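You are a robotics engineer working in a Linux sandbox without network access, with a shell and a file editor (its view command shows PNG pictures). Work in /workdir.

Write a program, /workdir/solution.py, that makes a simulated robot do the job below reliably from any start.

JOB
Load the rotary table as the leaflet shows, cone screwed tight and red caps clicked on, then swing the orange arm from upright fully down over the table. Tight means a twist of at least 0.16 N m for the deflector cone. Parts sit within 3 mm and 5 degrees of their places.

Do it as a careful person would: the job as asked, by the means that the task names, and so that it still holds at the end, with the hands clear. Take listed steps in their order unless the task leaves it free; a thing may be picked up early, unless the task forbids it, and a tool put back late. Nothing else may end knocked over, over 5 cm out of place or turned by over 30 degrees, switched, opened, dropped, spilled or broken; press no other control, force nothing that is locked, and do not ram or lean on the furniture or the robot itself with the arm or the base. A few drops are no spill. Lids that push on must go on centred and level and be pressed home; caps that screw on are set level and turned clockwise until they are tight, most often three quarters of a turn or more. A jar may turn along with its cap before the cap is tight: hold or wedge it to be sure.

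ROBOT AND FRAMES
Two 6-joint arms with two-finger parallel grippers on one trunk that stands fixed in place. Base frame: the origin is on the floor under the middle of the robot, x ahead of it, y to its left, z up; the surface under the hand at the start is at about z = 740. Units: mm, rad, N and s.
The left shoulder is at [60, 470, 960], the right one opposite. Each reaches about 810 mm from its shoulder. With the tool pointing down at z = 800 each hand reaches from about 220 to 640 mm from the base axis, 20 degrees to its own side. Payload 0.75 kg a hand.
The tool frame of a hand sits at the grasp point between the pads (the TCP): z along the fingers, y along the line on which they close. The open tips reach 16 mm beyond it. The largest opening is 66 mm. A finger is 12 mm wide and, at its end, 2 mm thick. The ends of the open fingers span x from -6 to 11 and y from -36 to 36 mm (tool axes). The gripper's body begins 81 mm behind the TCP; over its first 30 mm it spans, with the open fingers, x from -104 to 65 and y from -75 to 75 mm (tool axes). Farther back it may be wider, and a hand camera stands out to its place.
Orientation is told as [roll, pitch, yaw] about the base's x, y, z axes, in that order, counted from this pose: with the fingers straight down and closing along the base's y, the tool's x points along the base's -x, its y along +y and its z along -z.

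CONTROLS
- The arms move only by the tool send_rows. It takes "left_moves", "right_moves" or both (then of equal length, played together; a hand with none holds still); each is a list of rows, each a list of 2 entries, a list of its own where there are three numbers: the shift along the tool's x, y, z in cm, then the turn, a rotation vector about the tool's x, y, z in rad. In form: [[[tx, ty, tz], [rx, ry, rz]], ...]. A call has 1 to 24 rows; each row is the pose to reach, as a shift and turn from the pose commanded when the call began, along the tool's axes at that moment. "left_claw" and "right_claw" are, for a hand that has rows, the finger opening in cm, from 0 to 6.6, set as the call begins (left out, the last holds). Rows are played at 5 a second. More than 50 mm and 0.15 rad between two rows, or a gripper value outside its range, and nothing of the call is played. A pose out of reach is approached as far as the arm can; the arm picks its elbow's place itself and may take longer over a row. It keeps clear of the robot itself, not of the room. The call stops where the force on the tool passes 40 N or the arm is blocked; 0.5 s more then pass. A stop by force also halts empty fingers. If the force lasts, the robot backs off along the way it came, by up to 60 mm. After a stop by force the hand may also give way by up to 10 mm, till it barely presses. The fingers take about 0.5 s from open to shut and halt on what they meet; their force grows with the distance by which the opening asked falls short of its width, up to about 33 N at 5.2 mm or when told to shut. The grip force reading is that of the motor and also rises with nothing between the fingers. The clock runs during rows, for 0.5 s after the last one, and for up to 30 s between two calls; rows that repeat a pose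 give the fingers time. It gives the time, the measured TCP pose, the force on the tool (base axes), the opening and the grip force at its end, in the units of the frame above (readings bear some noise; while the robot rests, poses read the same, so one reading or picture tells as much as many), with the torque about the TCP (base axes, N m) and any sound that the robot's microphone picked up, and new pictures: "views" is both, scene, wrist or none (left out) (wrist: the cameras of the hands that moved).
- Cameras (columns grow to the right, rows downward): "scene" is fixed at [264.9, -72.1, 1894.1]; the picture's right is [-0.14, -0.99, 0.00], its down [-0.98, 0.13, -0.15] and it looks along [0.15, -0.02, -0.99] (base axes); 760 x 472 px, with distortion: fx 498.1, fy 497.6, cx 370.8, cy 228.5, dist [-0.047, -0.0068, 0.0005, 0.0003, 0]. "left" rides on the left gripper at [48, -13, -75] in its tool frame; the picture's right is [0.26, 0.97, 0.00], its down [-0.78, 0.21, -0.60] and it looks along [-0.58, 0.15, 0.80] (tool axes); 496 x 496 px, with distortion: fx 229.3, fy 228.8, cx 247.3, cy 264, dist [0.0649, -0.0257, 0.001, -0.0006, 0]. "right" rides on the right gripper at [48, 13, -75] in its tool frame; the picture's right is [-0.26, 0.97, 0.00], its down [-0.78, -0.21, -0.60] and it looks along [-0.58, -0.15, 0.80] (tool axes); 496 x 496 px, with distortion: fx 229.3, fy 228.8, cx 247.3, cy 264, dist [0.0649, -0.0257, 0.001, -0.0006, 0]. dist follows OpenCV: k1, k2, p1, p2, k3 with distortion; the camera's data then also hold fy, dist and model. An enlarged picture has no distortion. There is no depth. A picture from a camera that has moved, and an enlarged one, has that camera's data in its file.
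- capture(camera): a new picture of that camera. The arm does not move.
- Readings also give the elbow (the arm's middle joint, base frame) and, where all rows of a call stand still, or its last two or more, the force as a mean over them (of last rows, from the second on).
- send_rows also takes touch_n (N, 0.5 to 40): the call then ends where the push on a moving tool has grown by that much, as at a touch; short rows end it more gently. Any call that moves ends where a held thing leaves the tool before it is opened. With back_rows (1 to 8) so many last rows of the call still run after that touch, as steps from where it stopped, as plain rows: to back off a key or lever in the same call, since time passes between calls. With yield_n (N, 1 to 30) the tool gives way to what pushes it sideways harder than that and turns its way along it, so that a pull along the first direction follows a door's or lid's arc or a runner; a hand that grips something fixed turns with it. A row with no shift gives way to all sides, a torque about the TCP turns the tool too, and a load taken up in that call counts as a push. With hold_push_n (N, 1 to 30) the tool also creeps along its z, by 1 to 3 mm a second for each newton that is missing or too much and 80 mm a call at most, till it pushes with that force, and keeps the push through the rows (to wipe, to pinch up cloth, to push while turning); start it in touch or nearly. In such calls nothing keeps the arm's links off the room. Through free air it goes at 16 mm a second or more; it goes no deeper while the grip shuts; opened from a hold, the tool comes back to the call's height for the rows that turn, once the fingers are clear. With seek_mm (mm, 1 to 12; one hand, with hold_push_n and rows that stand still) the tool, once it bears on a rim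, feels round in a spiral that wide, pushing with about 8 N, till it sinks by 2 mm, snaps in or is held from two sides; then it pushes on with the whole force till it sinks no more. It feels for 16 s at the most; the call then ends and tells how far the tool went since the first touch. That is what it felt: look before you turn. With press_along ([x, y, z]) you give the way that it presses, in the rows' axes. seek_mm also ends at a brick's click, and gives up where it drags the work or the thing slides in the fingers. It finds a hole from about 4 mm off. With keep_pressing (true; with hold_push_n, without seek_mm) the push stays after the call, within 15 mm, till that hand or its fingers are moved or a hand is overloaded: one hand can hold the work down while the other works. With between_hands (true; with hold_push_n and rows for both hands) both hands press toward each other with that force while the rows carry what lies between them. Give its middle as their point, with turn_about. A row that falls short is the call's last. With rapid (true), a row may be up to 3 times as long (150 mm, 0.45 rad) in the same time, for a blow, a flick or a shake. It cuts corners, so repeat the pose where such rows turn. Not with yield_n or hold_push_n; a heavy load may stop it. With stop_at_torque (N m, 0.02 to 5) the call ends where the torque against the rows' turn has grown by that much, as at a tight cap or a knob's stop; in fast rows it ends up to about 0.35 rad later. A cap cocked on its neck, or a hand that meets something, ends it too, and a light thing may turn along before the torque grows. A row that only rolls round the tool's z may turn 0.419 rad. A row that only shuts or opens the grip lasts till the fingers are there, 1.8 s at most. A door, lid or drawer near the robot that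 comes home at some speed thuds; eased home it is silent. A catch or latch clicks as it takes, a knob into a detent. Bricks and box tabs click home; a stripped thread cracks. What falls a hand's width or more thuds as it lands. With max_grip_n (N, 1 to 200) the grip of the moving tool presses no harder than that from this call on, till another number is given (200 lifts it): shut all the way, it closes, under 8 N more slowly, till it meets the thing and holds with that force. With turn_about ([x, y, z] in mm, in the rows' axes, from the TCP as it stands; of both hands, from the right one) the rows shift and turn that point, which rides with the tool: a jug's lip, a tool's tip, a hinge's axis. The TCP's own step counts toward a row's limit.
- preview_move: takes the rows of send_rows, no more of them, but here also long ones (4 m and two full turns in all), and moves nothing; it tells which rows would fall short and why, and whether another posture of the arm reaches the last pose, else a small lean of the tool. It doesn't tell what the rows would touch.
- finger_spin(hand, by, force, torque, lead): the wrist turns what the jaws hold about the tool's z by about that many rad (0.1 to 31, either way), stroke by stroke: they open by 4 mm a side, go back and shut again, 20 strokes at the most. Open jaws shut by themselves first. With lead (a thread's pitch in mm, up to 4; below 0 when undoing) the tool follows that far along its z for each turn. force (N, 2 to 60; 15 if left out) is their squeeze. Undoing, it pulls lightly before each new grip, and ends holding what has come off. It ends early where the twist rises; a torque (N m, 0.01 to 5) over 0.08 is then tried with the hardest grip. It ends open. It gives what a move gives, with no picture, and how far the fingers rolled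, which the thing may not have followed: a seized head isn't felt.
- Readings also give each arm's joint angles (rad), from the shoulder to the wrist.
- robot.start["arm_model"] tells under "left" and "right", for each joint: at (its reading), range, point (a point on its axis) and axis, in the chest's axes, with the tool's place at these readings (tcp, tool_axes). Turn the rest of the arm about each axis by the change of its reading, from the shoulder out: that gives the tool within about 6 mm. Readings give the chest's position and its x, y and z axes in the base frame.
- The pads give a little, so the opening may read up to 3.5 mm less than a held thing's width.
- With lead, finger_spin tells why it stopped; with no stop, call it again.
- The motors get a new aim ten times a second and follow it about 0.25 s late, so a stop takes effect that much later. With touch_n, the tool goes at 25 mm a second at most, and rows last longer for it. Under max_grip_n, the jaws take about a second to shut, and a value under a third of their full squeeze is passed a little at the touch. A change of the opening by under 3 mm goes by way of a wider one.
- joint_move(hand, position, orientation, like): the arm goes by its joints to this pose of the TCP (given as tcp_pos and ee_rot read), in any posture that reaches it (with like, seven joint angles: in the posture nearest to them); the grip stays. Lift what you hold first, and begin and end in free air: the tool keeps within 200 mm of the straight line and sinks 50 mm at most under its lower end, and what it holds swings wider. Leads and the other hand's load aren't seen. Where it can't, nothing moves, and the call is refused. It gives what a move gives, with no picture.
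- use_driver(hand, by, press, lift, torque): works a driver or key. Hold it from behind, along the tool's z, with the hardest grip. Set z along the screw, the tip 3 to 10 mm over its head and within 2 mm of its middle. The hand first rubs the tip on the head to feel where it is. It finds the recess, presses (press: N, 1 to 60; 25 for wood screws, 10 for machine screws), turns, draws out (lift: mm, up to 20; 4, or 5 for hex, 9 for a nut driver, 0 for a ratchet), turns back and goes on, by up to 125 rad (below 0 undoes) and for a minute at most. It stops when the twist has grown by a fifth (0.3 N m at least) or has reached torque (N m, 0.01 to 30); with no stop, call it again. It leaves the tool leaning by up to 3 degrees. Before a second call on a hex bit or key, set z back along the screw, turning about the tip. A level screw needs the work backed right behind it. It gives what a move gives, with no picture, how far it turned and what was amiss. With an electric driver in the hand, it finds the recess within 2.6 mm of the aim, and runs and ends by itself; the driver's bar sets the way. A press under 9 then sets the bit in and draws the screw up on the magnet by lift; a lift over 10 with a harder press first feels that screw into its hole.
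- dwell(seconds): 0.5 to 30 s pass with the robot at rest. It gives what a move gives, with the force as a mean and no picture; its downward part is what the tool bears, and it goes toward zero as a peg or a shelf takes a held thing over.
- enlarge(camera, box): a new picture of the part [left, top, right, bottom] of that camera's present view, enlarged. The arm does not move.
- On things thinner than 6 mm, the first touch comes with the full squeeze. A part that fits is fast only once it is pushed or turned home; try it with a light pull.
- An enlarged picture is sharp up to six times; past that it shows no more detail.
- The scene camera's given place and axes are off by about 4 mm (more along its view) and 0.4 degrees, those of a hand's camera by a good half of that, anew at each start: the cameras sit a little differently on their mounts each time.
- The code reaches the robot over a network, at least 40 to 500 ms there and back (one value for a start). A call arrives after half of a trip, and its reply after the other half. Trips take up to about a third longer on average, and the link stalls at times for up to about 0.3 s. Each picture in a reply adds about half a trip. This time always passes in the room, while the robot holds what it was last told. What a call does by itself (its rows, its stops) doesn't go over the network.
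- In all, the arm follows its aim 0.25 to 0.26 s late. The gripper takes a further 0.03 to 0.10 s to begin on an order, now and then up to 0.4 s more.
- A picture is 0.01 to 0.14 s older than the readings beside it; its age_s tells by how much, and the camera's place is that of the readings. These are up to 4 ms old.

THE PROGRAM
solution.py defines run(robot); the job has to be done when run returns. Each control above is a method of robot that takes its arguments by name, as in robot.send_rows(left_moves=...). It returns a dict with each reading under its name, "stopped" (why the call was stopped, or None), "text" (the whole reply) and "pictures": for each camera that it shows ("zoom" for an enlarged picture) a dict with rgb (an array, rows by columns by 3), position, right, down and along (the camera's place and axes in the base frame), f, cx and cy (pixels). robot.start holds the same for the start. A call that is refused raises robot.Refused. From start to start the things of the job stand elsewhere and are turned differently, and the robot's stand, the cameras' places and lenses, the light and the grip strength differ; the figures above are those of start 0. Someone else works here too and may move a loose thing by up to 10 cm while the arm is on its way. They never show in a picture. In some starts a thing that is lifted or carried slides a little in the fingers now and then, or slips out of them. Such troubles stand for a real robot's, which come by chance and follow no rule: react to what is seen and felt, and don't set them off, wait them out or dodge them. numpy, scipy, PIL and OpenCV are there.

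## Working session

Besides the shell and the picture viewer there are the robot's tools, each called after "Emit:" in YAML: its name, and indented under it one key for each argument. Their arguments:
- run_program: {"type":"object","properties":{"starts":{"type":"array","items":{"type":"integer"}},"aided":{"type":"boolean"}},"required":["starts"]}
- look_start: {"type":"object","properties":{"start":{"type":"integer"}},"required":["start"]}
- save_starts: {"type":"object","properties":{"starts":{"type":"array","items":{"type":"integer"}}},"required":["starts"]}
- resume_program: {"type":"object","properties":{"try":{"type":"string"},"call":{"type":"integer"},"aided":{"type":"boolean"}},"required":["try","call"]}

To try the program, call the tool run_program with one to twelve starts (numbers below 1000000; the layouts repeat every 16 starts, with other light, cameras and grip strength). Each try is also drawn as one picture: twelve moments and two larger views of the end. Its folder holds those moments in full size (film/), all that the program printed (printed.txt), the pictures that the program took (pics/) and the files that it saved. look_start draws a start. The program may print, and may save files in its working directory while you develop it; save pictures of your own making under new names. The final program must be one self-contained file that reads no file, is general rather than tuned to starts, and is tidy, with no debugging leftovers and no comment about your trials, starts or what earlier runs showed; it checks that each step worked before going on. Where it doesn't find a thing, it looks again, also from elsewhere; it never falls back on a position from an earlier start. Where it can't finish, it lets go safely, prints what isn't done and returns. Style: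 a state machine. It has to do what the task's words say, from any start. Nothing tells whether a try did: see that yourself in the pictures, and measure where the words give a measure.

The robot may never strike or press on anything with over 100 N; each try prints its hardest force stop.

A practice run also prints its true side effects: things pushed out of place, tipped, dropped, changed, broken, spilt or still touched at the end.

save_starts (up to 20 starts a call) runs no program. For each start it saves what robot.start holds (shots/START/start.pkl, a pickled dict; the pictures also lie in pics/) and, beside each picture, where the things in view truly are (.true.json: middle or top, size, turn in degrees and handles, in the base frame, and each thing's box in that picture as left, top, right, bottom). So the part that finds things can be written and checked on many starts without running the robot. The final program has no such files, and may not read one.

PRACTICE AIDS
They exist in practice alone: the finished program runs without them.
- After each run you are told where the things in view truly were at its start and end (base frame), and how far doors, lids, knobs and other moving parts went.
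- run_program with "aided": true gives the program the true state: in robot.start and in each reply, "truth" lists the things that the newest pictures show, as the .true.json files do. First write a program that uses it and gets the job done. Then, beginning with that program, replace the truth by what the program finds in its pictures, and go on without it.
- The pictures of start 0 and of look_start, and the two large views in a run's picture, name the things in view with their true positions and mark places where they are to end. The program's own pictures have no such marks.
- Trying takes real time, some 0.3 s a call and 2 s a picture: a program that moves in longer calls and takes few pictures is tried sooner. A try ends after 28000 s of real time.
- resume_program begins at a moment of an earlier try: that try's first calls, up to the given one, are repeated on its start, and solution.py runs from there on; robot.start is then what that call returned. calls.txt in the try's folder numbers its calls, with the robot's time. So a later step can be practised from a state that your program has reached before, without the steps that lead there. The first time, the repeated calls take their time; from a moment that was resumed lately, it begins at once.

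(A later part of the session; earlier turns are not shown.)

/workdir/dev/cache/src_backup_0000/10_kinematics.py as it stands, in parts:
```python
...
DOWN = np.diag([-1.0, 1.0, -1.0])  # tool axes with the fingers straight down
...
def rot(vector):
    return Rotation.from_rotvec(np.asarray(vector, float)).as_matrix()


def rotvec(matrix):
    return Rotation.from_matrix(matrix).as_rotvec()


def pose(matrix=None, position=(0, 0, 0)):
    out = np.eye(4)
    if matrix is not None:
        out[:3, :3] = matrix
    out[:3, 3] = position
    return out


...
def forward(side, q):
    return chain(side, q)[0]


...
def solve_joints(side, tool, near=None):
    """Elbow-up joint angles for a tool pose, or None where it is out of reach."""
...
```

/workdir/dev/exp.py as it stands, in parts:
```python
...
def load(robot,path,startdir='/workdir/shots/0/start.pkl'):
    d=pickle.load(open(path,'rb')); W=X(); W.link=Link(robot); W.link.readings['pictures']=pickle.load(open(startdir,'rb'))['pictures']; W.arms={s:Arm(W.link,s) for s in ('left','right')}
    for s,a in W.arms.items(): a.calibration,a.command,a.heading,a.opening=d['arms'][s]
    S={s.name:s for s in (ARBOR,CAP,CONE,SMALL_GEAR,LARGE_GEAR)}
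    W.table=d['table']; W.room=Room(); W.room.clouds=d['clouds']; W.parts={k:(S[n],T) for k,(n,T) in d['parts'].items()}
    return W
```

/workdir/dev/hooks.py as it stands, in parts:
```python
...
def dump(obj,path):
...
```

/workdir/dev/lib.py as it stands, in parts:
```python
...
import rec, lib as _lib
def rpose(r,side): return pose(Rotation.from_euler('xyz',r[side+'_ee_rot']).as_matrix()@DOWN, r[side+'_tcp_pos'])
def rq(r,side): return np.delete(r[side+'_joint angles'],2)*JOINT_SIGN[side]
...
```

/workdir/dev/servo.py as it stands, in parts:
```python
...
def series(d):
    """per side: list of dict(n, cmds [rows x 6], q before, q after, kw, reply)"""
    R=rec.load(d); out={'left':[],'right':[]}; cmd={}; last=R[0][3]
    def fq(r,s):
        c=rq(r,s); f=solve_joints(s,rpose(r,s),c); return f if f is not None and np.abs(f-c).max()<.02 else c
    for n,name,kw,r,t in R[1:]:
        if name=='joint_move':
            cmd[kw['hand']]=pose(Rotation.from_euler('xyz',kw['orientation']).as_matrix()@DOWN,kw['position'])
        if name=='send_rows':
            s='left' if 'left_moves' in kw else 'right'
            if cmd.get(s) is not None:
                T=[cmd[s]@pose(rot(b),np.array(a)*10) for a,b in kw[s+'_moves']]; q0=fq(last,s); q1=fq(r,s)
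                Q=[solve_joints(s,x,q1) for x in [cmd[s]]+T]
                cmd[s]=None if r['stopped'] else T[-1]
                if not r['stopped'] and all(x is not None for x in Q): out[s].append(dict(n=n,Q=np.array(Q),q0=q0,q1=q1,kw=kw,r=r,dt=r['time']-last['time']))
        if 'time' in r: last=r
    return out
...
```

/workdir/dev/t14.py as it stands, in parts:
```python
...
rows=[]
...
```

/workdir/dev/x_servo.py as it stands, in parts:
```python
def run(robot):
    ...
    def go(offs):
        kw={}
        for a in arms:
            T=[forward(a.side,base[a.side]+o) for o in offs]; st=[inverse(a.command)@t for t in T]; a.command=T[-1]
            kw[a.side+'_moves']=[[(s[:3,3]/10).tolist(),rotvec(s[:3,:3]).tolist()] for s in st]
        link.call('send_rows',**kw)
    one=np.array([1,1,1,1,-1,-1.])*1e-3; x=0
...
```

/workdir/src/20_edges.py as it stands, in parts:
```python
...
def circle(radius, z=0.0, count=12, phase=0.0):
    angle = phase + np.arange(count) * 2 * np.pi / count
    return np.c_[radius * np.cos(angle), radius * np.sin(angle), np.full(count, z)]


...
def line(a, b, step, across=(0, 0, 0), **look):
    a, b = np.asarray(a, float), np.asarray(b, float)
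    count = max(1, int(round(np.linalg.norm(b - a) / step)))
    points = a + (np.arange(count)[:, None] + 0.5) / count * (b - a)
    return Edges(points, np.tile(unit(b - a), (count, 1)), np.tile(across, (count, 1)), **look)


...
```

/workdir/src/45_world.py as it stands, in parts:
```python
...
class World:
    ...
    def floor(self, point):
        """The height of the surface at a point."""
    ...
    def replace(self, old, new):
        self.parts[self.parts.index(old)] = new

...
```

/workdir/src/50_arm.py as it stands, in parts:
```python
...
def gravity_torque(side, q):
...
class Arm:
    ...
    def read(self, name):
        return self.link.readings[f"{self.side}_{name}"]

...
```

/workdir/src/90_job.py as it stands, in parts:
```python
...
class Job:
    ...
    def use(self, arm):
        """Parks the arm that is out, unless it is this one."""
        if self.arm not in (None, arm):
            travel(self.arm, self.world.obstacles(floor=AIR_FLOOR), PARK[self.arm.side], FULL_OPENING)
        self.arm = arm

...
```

```bash
cd /workdir; cat src/90_job.py src/35_parts.py
```

```text
# ---------------------------------------------------------------- the job

MOST_TROUBLES = 30
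MOST_MOVES = 90
AIR_FLOOR = BENCH_Z + 20.0


class Job:
    """The state machine. Each state is a method that returns the next state, or None at the end."""

    def __init__(self, robot):
        self.link = Link(robot)
        self.overhead = Overhead(self.link)
        self.arms = [Arm(self.link, side) for side in ("right", "left")]
        self.world = self.planner = None
        self.arm = None  # the arm that is out of its park
        self.move = None  # what it is about
        self.held = None  # the pose of the part in its tool frame
        self.reach = None  # where it takes or leaves that part
        self.way_out = None  # the tool pose to back off to, while the hand is among things
        self.slot = None  # where the part is being put
        self.attempts = 0  # at putting it there
        self.sweeps, self.moves, self.troubles = 0, 0, 0
        self.squares = []  # those still to be searched from the hands
        self.tight = False
        self.lever = 0.0

    def step(self, state):
        try:
            return state()
        except Trouble as trouble:
            print(f"{state.__name__}: {trouble}")
            self.troubles += 1
            if state == self.give_up:
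                return self.report
            return self.give_up if self.troubles > MOST_TROUBLES else self.recover

    # Helpers

    def use(self, arm):
        """Parks the arm that is out, unless it is this one."""
        if self.arm not in (None, arm):
            travel(self.arm, self.world.obstacles(floor=AIR_FLOOR), PARK[self.arm.side], FULL_OPENING)
        self.arm = arm

    def go(self, arm, q, opening):
        self.use(arm)
        travel(arm, self.world.obstacles(floor=AIR_FLOOR), q, opening)

    def back_off(self):
        if self.way_out is not None:
            way_out, self.way_out = self.way_out, None
            self.arm.move(way_out, 80.0, rest=1)

    def leave(self):
        """Lets go of the part and backs off."""
        self.arm.let_go(self.reach.opening)
        self.held = None
        self.back_off()

    def cone(self):
        return next((part for part in self.world.parts if part.shape is CONE and part.slot), None)

    # Finding things

    def prepare(self):
        for arm in self.arms:
            arm.jump(PARK[arm.side])
        world = World(self.overhead.find_table())
        self.overhead.find_fixtures(world)
        find_parts(world, self.overhead.areas(world))
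        world.mark_border()
        self.world, self.planner = world, Planner(world, [])
        self.squares = search_squares(world, self.overhead.eye[:3, 3])
        return self.calibrate

    def calibrate(self):
        for arm in self.arms[::-1]:
            if arm not in self.planner.arms:
                self.use(arm)
                if calibrate(arm, self.world):
                    self.planner.arms.append(arm)
        if not self.planner.arms:
            raise Trouble("no hand has seen the rotary table")
        return self.choose

    def survey(self):
        """From overhead: forgets the loose parts that are gone and seeks those that are missing."""
        self.use(None)
        areas = self.overhead.areas(self.world)
        for part in self.world.loose():
            if is_gone(part, [view for view, _, _ in areas], self.world):
                self.world.parts.remove(part)
        find_parts(self.world, areas)
        self.squares = search_squares(self.world, self.overhead.eye[:3, 3])
        self.sweeps += 1
        return self.choose

    def sweep(self):
        """From a hand: searches the next square for the missing parts."""
        middle, points = self.squares.pop(0)
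        obstacles = self.world.obstacles(floor=BENCH_Z + 40)
        choices = [(share - np.linalg.norm(arm.tool(q)[:3, 3] - middle) / 800 + 0.1 * (arm is self.arm), arm, q)
                   for arm in self.planner.arms
                   for q, share in islice(viewpoints(arm, points, obstacles, self.world.bulk, self.sweeps), 40)]
        if choices:
            _, arm, q = max(choices, key=lambda choice: choice[0])
            self.go(arm, q, FULL_OPENING)
            view = arm.look(middle + box((-SQUARE - 20, SQUARE + 20), (-SQUARE - 20, SQUARE + 20), (0, 30)).corners)
            find_parts(self.world, [(view, middle, (SQUARE, SQUARE))])
        return self.choose

    def choose(self):
        self.move = self.slot = None
        if self.cone() and not self.tight:
            return self.screw
        if not self.world.open_slots():
            return self.inspect
        if self.world.missing() and self.squares:
            return self.sweep
        self.moves += 1
        self.move = self.planner.next_move() if self.moves <= MOST_MOVES else None
        if not self.move:
            self.world.refuted.clear()
            self.planner.settled.clear()
            self.troubles += MOST_TROUBLES // 3
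            raise Trouble("none of the parts that are due can be found and taken")
        return self.approach

    # Moving a part

    def approach(self):
        """Goes over the part and looks at it closely."""
        move, world = self.move, self.world
        self.go(move.arm, move.pick.hover, move.pick.opening)
        part, seen = move.part, locate(move.arm, world, move.part)
        if seen is None:
            print(f"approach: the {part.shape.name} is not where it was seen")
            self.planner.setbacks.append(move.grip)
            world.parts.remove(part)
            world.refuted += [part] * (part.score < SURE_SCORE)
            return self.survey
        world.replace(part, seen)
        tool = aligned(move.pick.tool, part.placed, seen.placed, part.shape.middle)
        change = np.linalg.norm(apply(tool, PINCH) - apply(move.pick.tool, PINCH)) + 20 * gap(tool, move.pick.tool)[1]
        if move.arm.joints(tool) is None or change > 8:
            return self.choose
        room = room_along(move.arm, world.around(seen, seen.placed), tool, move.pick.away, move.pick.opening, -9)
        if change > 1.5 and room < min(move.pick.room, LEAST_ROOM) - 1:
            return self.choose
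        move.part, self.reach = seen, Reach(move.arm, tool, move.pick.away, move.pick.opening, room, move.pick.cost)
        return self.pick

    def pick(self):
        arm, part, reach = self.arm, self.move.part, self.reach
        self.way_out, self.attempts = shifted(reach.tool, reach.away), 0
        close_on(arm, reach.tool, reach.away, self.move.grip.width)
        self.held = pinched(part.shape, inverse(arm.tool()) @ part.placed)
        self.back_off()
        return self.carry

    def carry(self):
        arm, part, width = self.arm, self.move.part, self.move.grip.width
        slots = [slot for slot in self.world.open_slots() if slot.shape is part.shape] if self.move.slot.guide else [self.move.slot]
        place = self.planner.best_place(arm, part, self.held, width, slots if self.attempts < len(DITHER) else [])
        if not place:
            self.planner.setbacks.append(self.move.grip)
            return self.put_back
        _, slot, reach = place
        if slot not in slots:
            self.planner.setbacks.append(self.move.grip)
        self.slot = None
        travel(arm, self.world.obstacles(part, floor=AIR_FLOOR), reach.hover, width, part.shape.hull.moved(self.held))
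        self.slot, self.reach = slot, reach
        return self.aim

    def aim(self):
        """Looks at the part in the fingers, and at its slot, and sets the aim by both."""
        arm, shape, slot, reach = self.arm, self.move.part.shape, self.slot, self.reach
        if not holds(arm, self.move.grip.width):
            raise Trouble(f"the {shape.name} has left the fingers")
        region = spread_out(apply(arm.tool() @ self.held, shape.cloud[::3]), 10.0)
        view = arm.look(np.vstack([region, apply(slot.guide.placed, circle(30))]) if slot.guide else region, 3.0)
        before, seen = self.held, in_hand(view, shape, self.held)
        self.held = before if seen is None else seen
        offset = table_offset(view, self.world, slot, Part(shape, view.tool @ self.held)) if slot.guide else 0
        tool = aligned(reach.tool, reach.tool @ self.held, shifted(slot.placed, offset + DITHER[self.attempts % len(DITHER)]))
        distance, angle = gap(tool, reach.tool)
        if angle > 0.12 or distance > 9 or arm.joints(tool) is None:
            self.moves += 1
            return self.carry if self.moves <= MOST_MOVES else self.give_up
        self.reach = Reach(arm, tool, reach.away, reach.opening, reach.room, reach.cost)
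        return self.place

    def place(self):
        arm, slot, reach = self.arm, self.slot, self.reach
        self.way_out = shifted(reach.tool, reach.away)
        self.attempts += 1
        if not slot.guide:
            set_down(arm, reach.tool, self.held)
        elif not insert(arm, slot, reach.tool, self.held):
            print(f"place: the {slot.shape.name} did not go home")
            self.back_off()
            return self.aim if self.attempts < len(DITHER) else self.carry
        self.leave()
        return self.check

    def put_back(self):
        """Returns a part for which there is no place to where it came from."""
        part = self.move.part
        self.slot, self.reach = Slot(part.shape, part.placed), self.move.pick
        travel(self.arm, self.world.obstacles(part, floor=AIR_FLOOR), self.reach.hover, self.arm.width, part.shape.hull.moved(self.held))
        return self.place

    def check(self):
        """Looks at the part that was let go. One that is not home counts as loose."""
        slot, part = self.slot, Part(self.slot.shape, self.slot.placed, SURE_SCORE)
        self.world.replace(self.move.part, part)
        self.move.part, self.slot = part, None
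        if slot.shape is CAP and slot.guide and "snap" in self.link.heard:
            part.slot = slot
            return self.choose
        seen = on_slot(self.arm, self.world, part, slot) if slot.guide else None
        if seen and slot.shape is not CAP and abs(seen.placed[2, 3] - slot.placed[2, 3]) < 2.5:
            part.slot = slot
            return self.choose
        seen = seen or locate(self.arm, self.world, part)
        if slot.guide or not seen:
            print(f"check: the {slot.shape.name} is not where it was put")
        if not seen:
            self.world.parts.remove(part)
            return self.survey
        self.world.replace(part, seen)
        return self.choose

    # The cone and the lever

    def screw(self):
        cone, table = self.cone(), self.world.table
        height = cone.placed[2, 3] - DISC_Z
        tools = [(wound_back(arm, table, height + PICK_RISE), arm) for arm in self.planner.arms if wound_back(arm, table, HUB_TOP) is not None]
        hover, arm = next((found for found in tools if found[0] is not None), (None, None))
        if arm is None:
            raise Trouble("no arm reaches over the cone")
        self.go(arm, arm.joints(hover), SCREW_OPENING)
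        self.way_out = hover
        tighten(arm, table, height)
        self.way_out = pose(arm.tool()[:3, :3], hover[:3, 3])
        self.back_off()
        seen = on_slot(arm, self.world, cone, cone.slot)
        if seen is None or seen.placed[2, 3] > DISC_Z + HUB_TOP + 2:
            raise Trouble("the cone is not screwed down")
        cone.placed, self.tight = table @ pose(None, HUB_TOP * UP), True
        return self.choose

    def inspect(self):
        """From overhead: sees that the rotary table is still loaded."""
        self.use(None)
        view = self.overhead.look(apply(self.world.table, circle(135)))
        for part in self.world.parts:
            note("inspect", part.shape.name, is_gone(part, [view], self.world))
        return self.swing

    def swing(self):
        plans = [(*plan, arm) for arm in self.planner.arms if (plan := plan_swing(arm, self.world, self.lever))]
        if not plans:
            raise Trouble("no arm can swing the orange arm")
        _, tools, arm = min(plans, key=lambda plan: plan[0])
        ways_out = [shifted(tool, -60 * tool[:3, 2]) for tool in tools]
        self.go(arm, arm.joints(ways_out[0]), LEVER_OPENING)
        self.way_out = ways_out[0]
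        close_on(arm, tools[0], -tools[0][:3, 2], 2 * HANDLE.radius, 18.0)
        stopped = arm.follow([arm.joints(tool) for tool in tools[1:]], 60.0, rest=2)
        note("swung", stopped, arm.read("force"), arm.width, apply(inverse(self.world.lever(np.pi / 2)) @ arm.tool(), PINCH))
        self.way_out = shifted(arm.tool(), -60 * arm.tool()[:3, 2])
        arm.let_go(LEVER_OPENING)
        self.back_off()
        return self.gauge

    def gauge(self):
        """Measures how far down the lever is, from the hand or else from overhead."""
        angle = lever_angle(self.arm.look(), self.world)
        self.world.clouds["lever"] = np.vstack([apply(self.world.lever(a), LEVER_CLOUD)
                                                for a in (np.linspace(0, np.pi / 2, 9) if angle is None else [angle])])
        if angle is None:
            self.use(None)
            angle = lever_angle(self.overhead.look(self.world.clouds["lever"]), self.world)
        if angle is None:
            raise Trouble("the orange arm is not to be seen")
        self.lever, self.world.clouds["lever"] = angle, apply(self.world.lever(angle), LEVER_CLOUD)
        if angle < LEVER_DOWN:
            raise Trouble("the orange arm is not fully down")
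        return self.finish

    # Ways to end, or to go on after trouble

    def recover(self):
        if self.world is None:
            return self.prepare
        if self.move:
            self.planner.setbacks.append(self.move.grip)
        if self.held is not None and not holds(self.arm, self.move.grip.width):
            self.held = None
        if self.held is None and self.arm and self.arm.opening == 0:
            self.arm.let_go(max(self.arm.width + 10, self.reach.opening if self.move else 0))
        self.back_off()
        if self.held is not None:
            self.attempts += 1
            return self.carry
        if not self.planner.arms:
            return self.calibrate
        return self.check if self.slot else self.survey if self.world.open_slots() else self.choose

    def give_up(self):
        """Sets down what is held, lets go and draws back."""
        if self.world and self.held is not None and holds(self.arm, self.move.grip.width):
            self.back_off()
            self.attempts = len(DITHER)
            state = self.carry
            while self.held is not None and state != self.give_up:
                state = state()
        if self.arm:
            self.arm.let_go(self.arm.width + 10)
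            self.back_off()
        return self.finish

    def finish(self):
        self.troubles = MOST_TROUBLES if self.lever < LEVER_DOWN else self.troubles
        try:
            self.use(None)
        except Trouble as trouble:
            print(f"finish: {trouble}")
        return self.report

    def report(self):
        placed = [part.shape for part in self.world.parts if part.slot] if self.world else []
        undone = [f"{count - placed.count(shape)} of {count} {shape.name} not in place"
                  for shape, count in NEEDED.items() if placed.count(shape) < count]
        undone += ["cone not screwed tight"] * (not self.tight) + ["orange arm not swung down"] * (not self.lever >= LEVER_DOWN)
        print("Not done: " + "; ".join(undone) if undone else "The table is loaded and the orange arm is down.")


def run(robot):
    job = Job(robot)
    state = job.prepare
    while state:
        state = job.step(state)
# ---------------------------------------------------------------- the loose parts
# A part's frame sits in the middle of its foot, with z up its axis.


class Turned:
    """A part that is round about its axis, made of convex pieces given as (radius, height) corners."""

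    phases = (0.0,)

    def __init__(self, name, pieces, rims, colour="steel", tilts=(0,), pinches=()):
        """tilts are the angles of the axis at which it can rest, pinches the heights at which to hold it."""
        self.name, self.pieces, self.rims, self.colour = name, pieces, rims, colour
        self.tilts, self.pinches = np.radians(tilts), pinches
        self.look = {"steel": {}, "dark": {"sense": 1}, "red": {"layer": "red", "sense": -1}}[colour]
        self.solids = [Hull(np.vstack([circle(r, z, 24) for r, z in piece])) for piece in pieces]
        self.profile = np.vstack(pieces)
        self.radius, self.height = self.profile.max(0)
        self.middle = np.array([0, 0, self.height / 2])
        self.hull = Hull(np.vstack([circle(r * 1.03, z) for r, z in self.profile]))
        skin = np.vstack([(0, 0), self.profile, (0, self.height)])
        self.cloud = np.vstack([circle(r, z, max(6, int(r * 1.4))) for a, b in zip(skin, skin[1:])
                                for r, z in np.linspace(a, b, int(np.linalg.norm(b - a) / 6) + 1, endpoint=False) if r > 0])

    def radius_at(self, height):
        return np.interp(height, self.profile[:, 1], self.profile[:, 0])

    def resting(self, tilt, heading, spot):
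        """Its pose when it rests on a spot, with its middle above that."""
        axes = about_z(heading) @ about_y(tilt)
        lowest = (self.profile @ [-np.sin(tilt), np.cos(tilt)]).min()
        return pose(axes, spot - (axes @ self.middle) * [1, 1, 0] - lowest * UP)

    def squared(self, placed):
        """The same pose, turned about the part's axis so that its y axis is level."""
        across = np.cross(UP, placed[:3, 2])
        if np.linalg.norm(across) < 0.3:
            return placed
        return pose(np.c_[np.cross(unit(across), placed[:3, 2]), unit(across), placed[:3, 2]], placed[:3, 3])

    def postures(self, tilt):
        """The headings worth telling apart at a tilt."""
        if abs(np.sin(tilt)) < 0.1:
            return self.phases
        return np.linspace(0, 2 * np.pi, int(self.height * 0.4) + 12, endpoint=False)

    def outline(self, eye, step=1.0):
        """The edges seen from the eye: the rims, and the sides where they turn away."""
        edges = [rim(r, z, step, weight=weight) for r, z, weight in self.rims]
        bearing, distance = np.arctan2(eye[1], eye[0]), max(np.hypot(eye[0], eye[1]), 1e-6)
        for piece in self.pieces:
            for (r0, z0), (r1, z1) in zip(piece, piece[1:]):
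                cosine = (r0 + (eye[2] - z0) * (r1 - r0) / max(z1 - z0, 1e-6)) / distance
                if z1 - z0 > 3 and abs(cosine) < 1:
                    for angle in bearing + np.arccos(cosine) * np.array([-1, 1]):
                        out = np.array([np.cos(angle), np.sin(angle), 0])
                        edges.append(line(r0 * out + z0 * UP, r1 * out + z1 * UP, step, out, **self.look))
        edges = Edges.join(edges)
        return edges.only(~np.any([solid.hides(eye, edges.points, -0.25) for solid in self.solids], axis=0))


class Gear(Turned):
    """A spur gear of module 2."""

    BORE, THICKNESS = 6.3, 16.0

    def __init__(self, name, teeth):
        tip = teeth + 2.0
        super().__init__(name, [[(tip, 0), (tip, self.THICKNESS)]], [], tilts=(0, 90), pinches=(9, 12))
        self.phases = np.arange(4) * np.pi / 2 / teeth
        flank = np.array([(teeth - 2.5, 1.72), (teeth - 0.8, 1.7), (teeth + 0.6, 1.33), (tip, 0.68)])
        corners = np.vstack([flank * [1, -1], flank[::-1]])
        tooth = np.c_[np.sqrt(corners[:, 0] ** 2 - corners[:, 1] ** 2), corners[:, 1], np.zeros(8)]
        turns = [pose(about_z(2 * np.pi * k / teeth)) for k in range(teeth)]
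        face = Edges.join([line(a, b, 2.0, weight=0.6) for a, b in zip(tooth, tooth[1:])])
        ridge = Edges.join([line(p, p + self.THICKNESS * UP, 4.0, weight=0.5) for p in tooth[3:5]]
                           + [line(a, b, 2.0, weight=0.5) for a, b in zip(tooth[2:5], tooth[3:6])])
        self.face = Edges.join([face.moved(t) for t in turns]).moved(pose(None, self.THICKNESS * UP))
        self.ridges = Edges.join([ridge.moved(t) for t in turns])

    def outline(self, eye, step=1.0):
        if eye[2] < self.THICKNESS / 2:
            flip = pose(DOWN * [-1, -1, 1], self.THICKNESS * UP)
            return self.outline(apply(flip, eye) + 1e-6 * UP, step).moved(flip)
        flat = (eye - self.ridges.points) * [1, 1, 0]
        facing = (unit(flat) * unit(self.ridges.points * [1, 1, 0])).sum(1) > 0.3
        facing &= np.linalg.norm(flat, axis=1) > 0.15 * eye[2]
        return Edges.join([self.face, self.ridges.only(facing), rim(self.BORE + 1, self.THICKNESS, step),
                           rim(self.BORE, self.THICKNESS - 1, step)])


ARBOR = Turned("arbor", [[(4.1, 0), (4.95, 0.8), (4.95, 17)], [(11, 17), (11, 25)], [(6, 25), (6, 55.8), (4.8, 57)]],
               [(4.95, 0.8, 1), (11, 17, 1), (11, 25, 1), (6, 25, 0.5), (6, 55.8, 1), (4.8, 57, 1)],
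               "steel", (0, 99.2), (39, 48))
CAP = Turned("cap", [[(10.5, 0), (10.5, 18.2), (8.7, 20)]],
             [(6.5, 0, 1), (10.5, 0, 1), (10.5, 15.1, 0.5), (10.5, 18.2, 1), (8.7, 20, 1)], "red", (0, 90, 180), (10, 14))
CONE = Turned("cone", [[(18, 0), (18, 16)], [(17, 16.3), (1.8, 34)]], [(18, 0, 1), (17, 16.3, 1), (1.8, 34, 1)],
              "dark", (0, 90, 131.6), (9, 12))
SMALL_GEAR, LARGE_GEAR = Gear("small gear", 14), Gear("large gear", 24)
SOCKET = Turned("socket", [[(12, 0), (12, SOCKET_TOP)]], [(12, 0, 1), (12, SOCKET_TOP, 1), (6.3, SOCKET_TOP, 1)], "dark")
HUB = Turned("hub", [[(14, 0), (14, HUB_TOP)], [(3.3, HUB_TOP), (3.3, STUD_TOP)]], [(14, 0, 1), (14, HUB_TOP, 1), (3.3, STUD_TOP, 1)])
HANDLE = Turned("handle", [[(11, 157), (11, 195), (9, 197)]], [(11, 157, 1), (11, 195, 1), (9, 197, 1)], "dark")
NOZZLE = Turned("nozzle", [[(9.5, 12), (9.5, 28)], [(6.5, 28), (6.5, 44)]], [(9.5, 28, 1), (6.5, 44, 1)])
NEEDED = {CONE: 1, ARBOR: 6, SMALL_GEAR: 3, LARGE_GEAR: 3, CAP: 6}
```

```bash
cd /workdir; export OMP_NUM_THREADS=1 OPENBLAS_NUM_THREADS=1; cat > dev/t21.py <<'E'
from lib import *
import matplotlib; matplotlib.use('Agg'); import matplotlib.pyplot as plt
R=rec.load('/workdir/runs/018_start2'); cmd={}; out={'left':[],'right':[]}
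def fq(r,s):
    c=rq(r,s); f=solve_joints(s,rpose(r,s),c); return f if f is not None and np.abs(f-c).max()<.02 else c
for n,name,kw,r,t in R[1:]:
    if name=='joint_move': cmd[kw['hand']]=pose(Rotation.from_euler('xyz',kw['orientation']).as_matrix()@DOWN,kw['position'])
    for s in out:
        if name=='send_rows':
            a,b=kw[s+'_moves'][-1]; cmd[s]=cmd[s]@pose(rot(b),np.array(a)*10)
        if s in cmd and n>=2: q=fq(r,s); out[s].append(np.r_[n,solve_joints(s,cmd[s],q),q,r[s+'_tcp_pos'],r['time']])
import pickle; pickle.dump(out,open('/workdir/dev/cache/servo18.pkl','wb'))
fig,ax=plt.subplots(6,2,figsize=(18,14))
for c,s in enumerate(out):
    A=np.array(out[s])
    for j in range(6):
        ax[j,c].plot(A[:,0],1e3*(A[:,1+j]-A[:,7+j]),'.-'); ax[j,c].plot(A[:,0],1e3*(A[:,1+j]-A[0,1+j])/20,'k:'); ax[j,c].grid(); ax[j,c].set_ylabel('q%d'%(j+1))
    print(s,A[0,1:7],gravity_torque(s,A[0,1:7]))
plt.tight_layout(); plt.savefig('/tmp/s.png',dpi=80)
E
cd dev && python3 t21.py
```

```text
Traceback (most recent call last):
  File "/workdir/dev/t21.py", line 2, in <module>
    import matplotlib; matplotlib.use('Agg'); import matplotlib.pyplot as plt
    ^^^^^^^^^^^^^^^^^
ModuleNotFoundError: No module named 'matplotlib'
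```

```bash
cd /workdir; export OMP_NUM_THREADS=1 OPENBLAS_NUM_THREADS=1; cat > dev/plot.py <<'E'
import cv2, numpy as np
COL=[(200,0,0),(0,0,220),(0,150,0),(0,0,0),(200,0,200),(0,160,220)]
def panel(series,w=900,h=230,title='',ylim=None,dots=True,line=True):
    im=np.full((h,w,3),255,np.uint8); X=np.concatenate([np.asarray(s[0],float) for s in series]); Y=np.concatenate([np.asarray(s[1],float) for s in series])
    x0,x1=X.min(),X.max()+1e-9; y0,y1=ylim or (Y.min(),Y.max()+1e-9)
    f=lambda x,y:(int(45+(x-x0)/(x1-x0)*(w-55)),int(h-18-(np.clip(y,y0,y1)-y0)/(y1-y0)*(h-28)))
    def ticks(a,b,n):
        s=10**np.floor(np.log10((b-a)/n)); s*=next(k for k in (1,2,5,10) if (b-a)/(s*k)<=n); return np.arange(np.ceil(a/s),np.floor(b/s)+1)*s
    for y in ticks(y0,y1,8): cv2.line(im,f(x0,y),f(x1,y),(215,)*3 if abs(y)>1e-9 else (120,)*3); cv2.putText(im,'%g'%round(y,6),(2,f(x0,y)[1]+4),0,.4,(0,0,0))
    for x in ticks(x0,x1,14): cv2.line(im,f(x,y0),f(x,y1),(225,)*3); cv2.putText(im,'%g'%round(x,6),(f(x,y0)[0]-10,h-4),0,.4,(0,0,0))
    for s,c in zip(series,COL):
        P=[f(x,y) for x,y in zip(s[0],s[1])]
        if line: cv2.polylines(im,[np.array(P)],False,c,1,cv2.LINE_AA)
        if dots:
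            for p in P: cv2.circle(im,p,2,c,-1)
    cv2.putText(im,title,(50,22),0,.55,(0,0,0),1,cv2.LINE_AA); return im
def save(rows,path='/tmp/s.png'): cv2.imwrite(path,np.vstack([np.hstack(r) for r in rows]))
E
python3 - <<'E'
import re
s=open('/workdir/dev/t21.py').read()
s=s.replace("import matplotlib; matplotlib.use('Agg'); import matplotlib.pyplot as plt","import plot")
s=s[:s.index('fig,ax=')]+'''rows=[[] for j in range(6)]
for c,s in enumerate(out):
    A=np.array(out[s])
    for j in range(6): rows[j].append(plot.panel([(A[:,0],1e3*(A[:,1+j]-A[:,7+j])),(A[:,0],1e3*(A[:,1+j]-A[0,1+j])/30)],title=s+' q%d lag'%(j+1)))
    print(s,A[0,1:7],gravity_torque(s,A[0,1:7]))
plot.save(rows)
'''
open('/workdir/dev/t21.py','w').write(s)
E
cd dev && python3 t21.py
```

```text
left [-0.24  0.53  1.59  1.04  0.91 -1.77] [ 0.    8.16  3.68 -0.58 -0.15  0.  ]
right [-0.11  0.38  1.59  0.01  1.07 -0.12] [ 0.    7.49  3.82 -0.02  0.19  0.  ]
```

View /tmp/s.png

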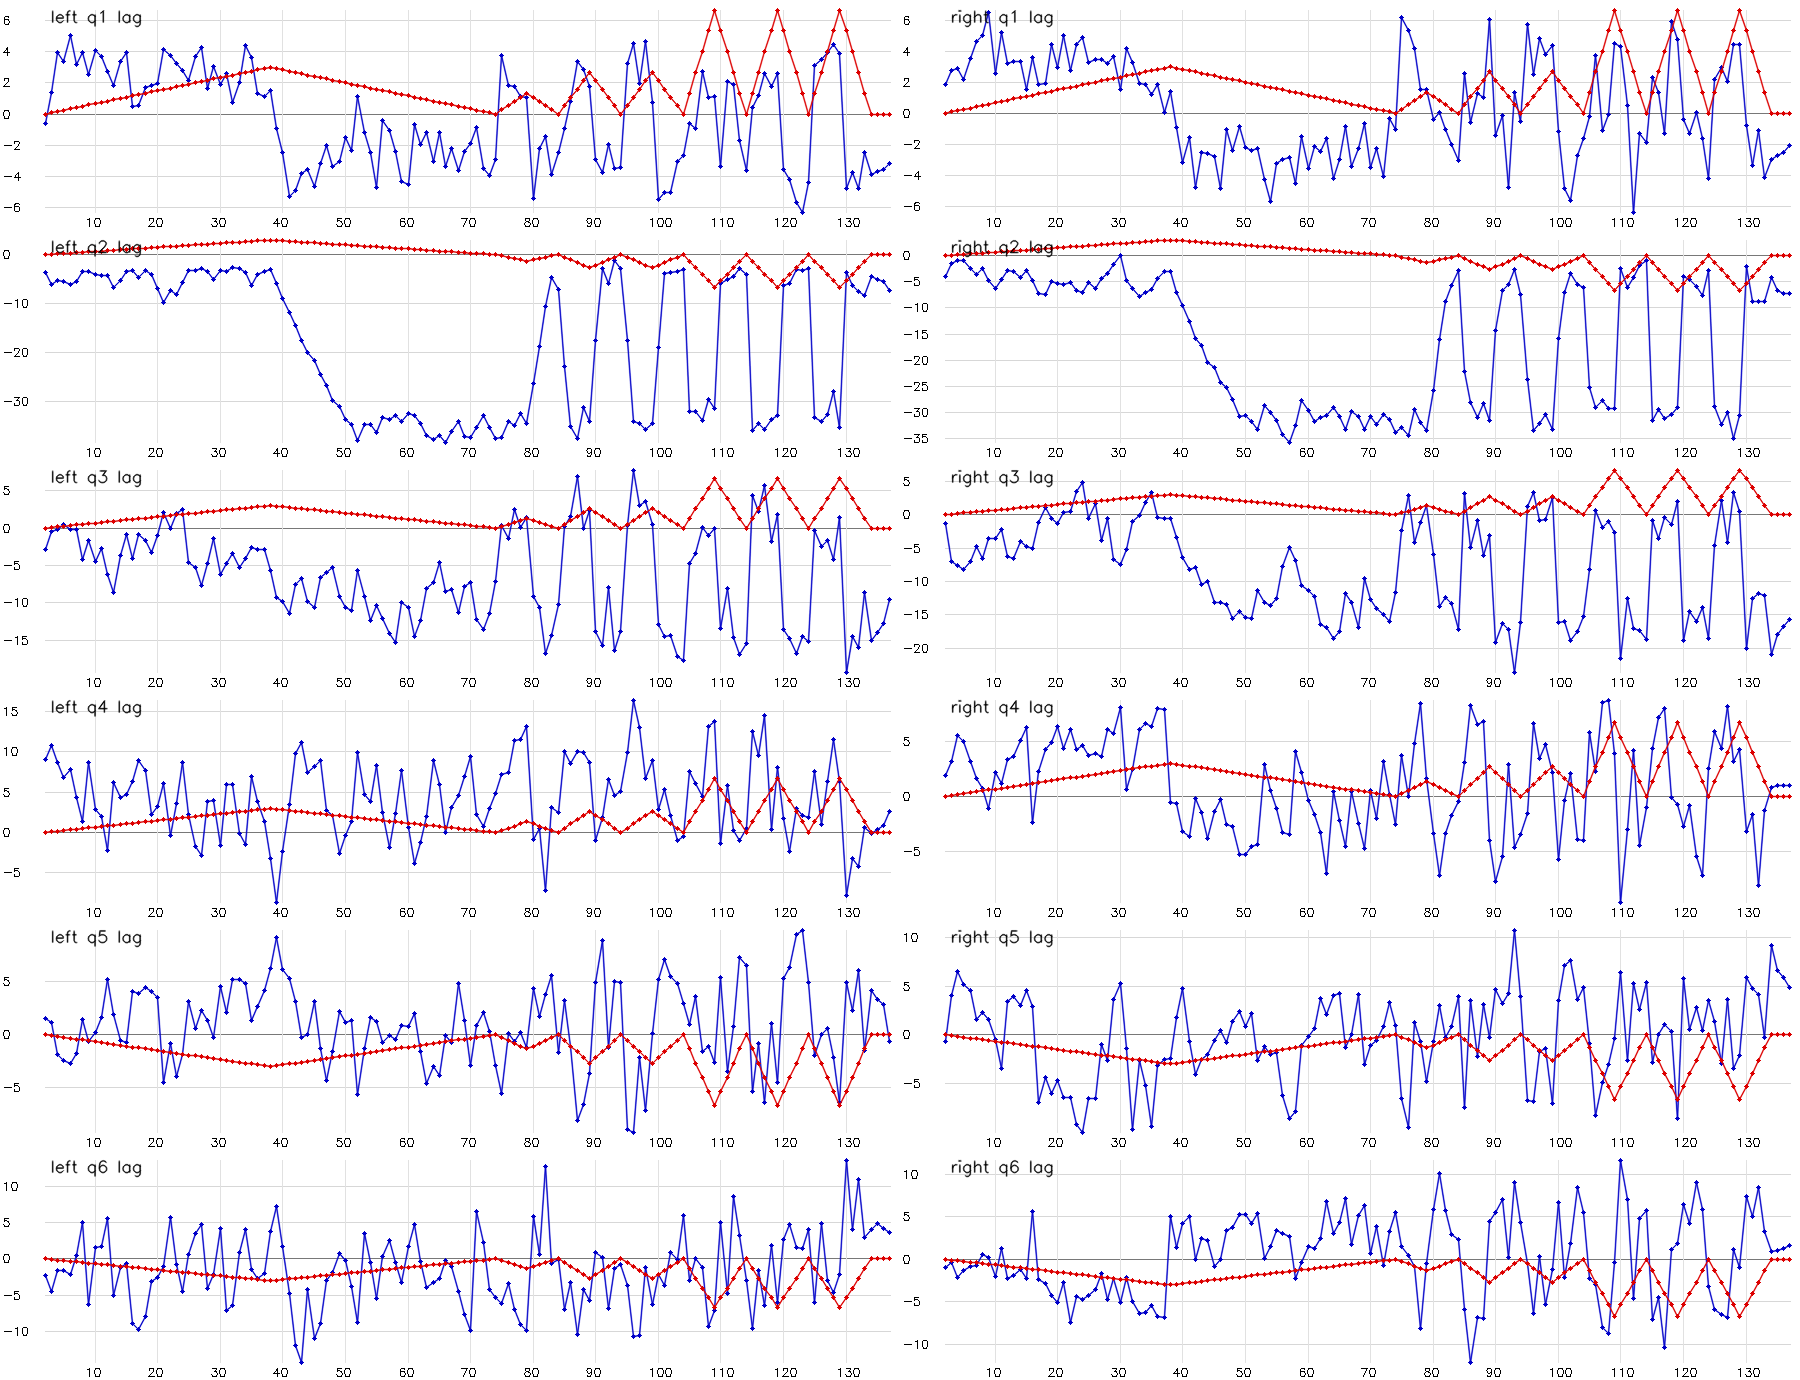

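```bash
cd /workdir/dev; export OMP_NUM_THREADS=1 OPENBLAS_NUM_THREADS=1; cat > t22.py <<'E'
from lib import *
import pickle, plot
out=pickle.load(open('/workdir/dev/cache/servo18.pkl','rb')); R=rec.load('/workdir/runs/018_start2')
rows=[[] for j in range(6)]
for s in out:
    A=np.array(out[s]); raw=np.array([rq(R[int(n)][3],s) for n in A[:,0]])
    print(s,'fine-coarse rms',1e3*(A[:,7:13]-raw).std(0))
    E=[]
    for a in A:
        c,m=forward(s,a[1:7]),forward(s,a[7:13]); E.append(np.r_[c[:3,3]-m[:3,3],1e3*rotvec(c[:3,:3]@m[:3,:3].T)])
    E=np.array(E)
    for j in range(6): rows[j].append(plot.panel([(A[:,0],E[:,j])],title=s+' '+'x y z rx ry rz'.split()[j]))
    L=1e3*(A[:,1:7]-A[:,7:13]); k=np.r_[4:36]; k2=np.r_[51:73]; D=np.vstack([L[k]-L[k].mean(0),L[k2]-L[k2].mean(0)])
    print('std',D.std(0)); print(np.corrcoef(D.T)); print('autocorr',[(D[1:,j]*D[:-1,j]).mean()/D[:,j].var() for j in range(6)])
    D=np.vstack([E[k]-E[k].mean(0),E[k2]-E[k2].mean(0)]); print('cart std',D.std(0)); print(np.corrcoef(D.T))
    print(np.c_[A[:14,0],1e3*(A[:14,7:13]-A[0,7:13]),1e3*(raw[:14]-A[0,7:13]),A[:14,-1]])
    print(np.c_[A[-5:,0],1e3*(A[-5:,7:13]-A[0,7:13]),1e3*(raw[-5:]-A[0,7:13]),A[-5:,-1]])
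plot.save(rows)
E
python3 t22.py
```

```text
left fine-coarse rms [0.61 0.77 1.05 1.29 1.09 1.32]
std [1.23 1.74 2.68 3.42 2.5  4.13]
[[ 1.   -0.16  0.06 -0.28 -0.51  0.53]
 [-0.16  1.   -0.69 -0.39  0.61  0.22]
 [ 0.06 -0.69  1.    0.56 -0.61 -0.37]
 [-0.28 -0.39  0.56  1.   -0.28 -0.79]
 [-0.51  0.61 -0.61 -0.28  1.    0.03]
 [ 0.53  0.22 -0.37 -0.79  0.03  1.  ]]
autocorr [np.float64(0.09299564644482838), np.float64(0.5408127235741366), np.float64(0.4409003815067142), np.float64(0.15695934767706504), np.float64(0.3590774687339492), np.float64(0.18573226386075753)]
cart std [0.67 0.5  0.73 1.9  2.91 2.2 ]
[[ 1.   -0.1   0.24  0.11 -0.33 -0.05]
 [-0.1   1.   -0.11  0.09  0.27 -0.05]
 [ 0.24 -0.11  1.   -0.06 -0.71 -0.07]
 [ 0.11  0.09 -0.06  1.    0.05 -0.12]
 [-0.33  0.27 -0.71  0.05  1.   -0.07]
 [-0.05 -0.05 -0.07 -0.12 -0.07  1.  ]]
[[  2.     0.     0.     0.     0.     0.     0.    -0.41   0.1   -0.14  -3.08   0.03   3.     3.8 ]
 [  3.     0.5    4.96   0.11   0.73  -2.09  -0.19  -0.41   5.1   -0.14  -2.08  -1.97   1.     4.6 ]
 [  4.     0.46   6.54   2.38   5.3   -1.66  -5.66  -0.41   7.1    1.86   3.92  -1.97  -4.     5.4 ]
 [  5.     3.5    9.34   4.23   9.7   -3.57  -8.19   3.59   9.1    4.86   8.92  -3.97  -6.     6.2 ]
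 [  6.     4.35  12.43   7.39  11.17  -5.74 -10.07   3.59  12.1    6.86  11.92  -5.97 -11.     7.  ]
 [  7.     8.7   14.33   9.88  17.19  -9.23 -15.26   8.59  14.1    9.86  15.92  -8.97 -14.     7.8 ]
 [  8.    10.46  14.66  16.45  22.64 -14.9  -22.18  10.59  14.1   15.86  20.92 -15.97 -19.     8.5 ]
 [  9.    14.39  17.32  16.34  17.88 -15.35 -13.49  13.59  17.1   16.86  17.92 -15.97 -12.     9.5 ]
 [ 10.    15.31  20.33  21.66  26.19 -18.72 -23.79  15.59  19.1   22.86  24.92 -19.97 -21.    10.3 ]
 [ 11.    18.23  23.16  22.5   29.48 -22.62 -26.4   19.59  23.1   22.86  27.92 -22.97 -25.    11.1 ]
 [ 12.    21.69  25.67  28.43  36.3  -28.68 -32.78  20.59  26.1   27.86  32.92 -27.97 -30.    11.9 ]
 [ 13.    25.1   30.47  33.29  30.29 -27.84 -24.74  24.59  31.1   30.86  27.92 -26.97 -21.    12.7 ]
 [ 14.    26.02  31.63  30.92  34.65 -27.89 -30.99  26.59  31.1   30.86  34.92 -29.97 -30.    13.4 ]
 [ 15.    27.93  32.28  30.63  36.81 -30.24 -34.05  27.59  31.1   32.86  38.92 -31.97 -35.    14.2 ]]
[[133.    41.88 -35.26  45.82  48.35 -36.96 -45.14  41.59 -36.9   46.86  46.92 -38.97 -44.   133.2 ]
 [134.     3.29   0.78  12.25   9.19  -2.64  -6.31   3.59   2.1    9.86   6.92   0.03  -6.   135.5 ]
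 [135.     3.05   1.37  11.18   8.66  -1.74  -7.15   3.59   2.1    8.86   6.92   0.03  -6.   137.  ]
 [136.     2.94   1.8   10.01   8.13  -1.29  -6.4    3.59   3.1    8.86   6.92   0.03  -6.   138.6 ]
 [137.     2.59   3.61   6.73   6.41   2.14  -5.91   3.59   3.1    6.86   6.92   0.03  -6.   140.2 ]]
right fine-coarse rms [0.67 0.76 0.95 0.85 1.1  1.18]
std [1.36 1.85 3.37 2.6  4.27 2.61]
[[ 1.   -0.13 -0.08 -0.62  0.09  0.57]
 [-0.13  1.   -0.69  0.28  0.68 -0.01]
 [-0.08 -0.69  1.    0.21 -0.91 -0.44]
 [-0.62  0.28  0.21  1.   -0.15 -0.84]
 [ 0.09  0.68 -0.91 -0.15  1.    0.45]
 [ 0.57 -0.01 -0.44 -0.84  0.45  1.  ]]
autocorr [np.float64(0.17422439821118055), np.float64(0.4509854042708138), np.float64(0.6271626591519847), np.float64(0.3065160911841702), np.float64(0.6217230284168427), np.float64(0.3656429316920009)]
cart std [0.51 0.48 0.74 2.34 2.98 1.56]
[[ 1.   -0.35  0.15 -0.13 -0.32 -0.04]
 [-0.35  1.   -0.23  0.11  0.17  0.6 ]
 [ 0.15 -0.23  1.   -0.65 -0.13 -0.17]
 [-0.13  0.11 -0.65  1.    0.22 -0.05]
 [-0.32  0.17 -0.13  0.22  1.   -0.32]
 [-0.04  0.6  -0.17 -0.05 -0.32  1.  ]]
[[  2.     0.     0.     0.     0.     0.     0.     1.99  -1.19  -0.59  -0.94  -1.33   0.76   3.8 ]
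 [  3.     1.62   0.02   8.26   1.3   -7.15  -3.08   1.99   0.81   8.41   1.06  -6.33  -4.24   4.6 ]
 [  4.     3.97   1.96  11.34   1.41 -12.15  -3.84   2.99   1.81  10.41   1.06 -10.33  -6.24   5.4 ]
 [  5.     7.18   4.43  14.4    4.49 -13.32  -7.2    6.99   3.81  13.41   5.06 -11.33  -8.24   6.2 ]
 [  6.     8.34   8.46  15.75   8.75 -15.21 -10.2    8.99   8.81  15.41   8.06 -13.33 -11.24   7.  ]
 [  7.     9.76  12.23  16.01  12.83 -14.75 -12.83   8.99  12.81  15.41  12.06 -15.33 -15.24   7.8 ]
 [  8.    11.81  13.6   20.32  16.2  -18.   -16.55  11.99  14.81  19.41  15.06 -17.33 -16.24   8.5 ]
 [  9.    12.86  18.42  19.74  20.53 -19.72 -18.72  13.99  17.81  20.41  19.06 -20.33 -18.24   9.5 ]
 [ 10.    19.29  22.31  22.29  19.75 -20.19 -18.97  18.99  22.81  20.41  19.06 -18.33 -18.24  10.3 ]
 [ 11.    19.18  23.11  23.51  23.21 -19.69 -24.81  18.99  22.81  24.41  22.06 -18.33 -23.24  11.1 ]
 [ 12.    23.65  23.93  30.06  23.57 -29.09 -23.78  23.99  24.81  29.41  22.06 -27.33 -23.24  11.9 ]
 [ 13.    26.04  26.53  32.79  25.77 -32.1  -26.63  25.99  26.81  31.41  26.06 -29.33 -27.24  12.7 ]
 [ 14.    28.51  30.32  32.78  26.86 -33.67 -29.78  27.99  29.81  31.41  27.06 -32.33 -32.24  13.4 ]
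 [ 15.    32.83  31.33  36.    28.16 -37.72 -31.26  32.99  31.81  36.41  27.06 -36.33 -32.24  14.2 ]]
[[133.    45.99 -35.2   50.83  43.2  -40.37 -44.29  44.99 -34.19  50.41  43.06 -39.33 -44.24 133.2 ]
 [134.     4.85   0.26  19.72   1.16  -9.8   -1.91   4.99   0.81  19.41   1.06  -8.33  -4.24 135.5 ]
 [135.     4.58   2.78  16.62   0.91  -7.24  -2.05   4.99   1.81  15.41   1.06  -4.33  -2.24 137.  ]
 [136.     4.4    3.28  15.46   0.92  -6.56  -2.22   4.99   3.81  13.41   1.06  -4.33  -2.24 138.6 ]
 [137.     3.98   3.23  14.43   0.95  -5.49  -2.65   4.99   3.81  13.41   1.06  -4.33  -2.24 140.2 ]]
```

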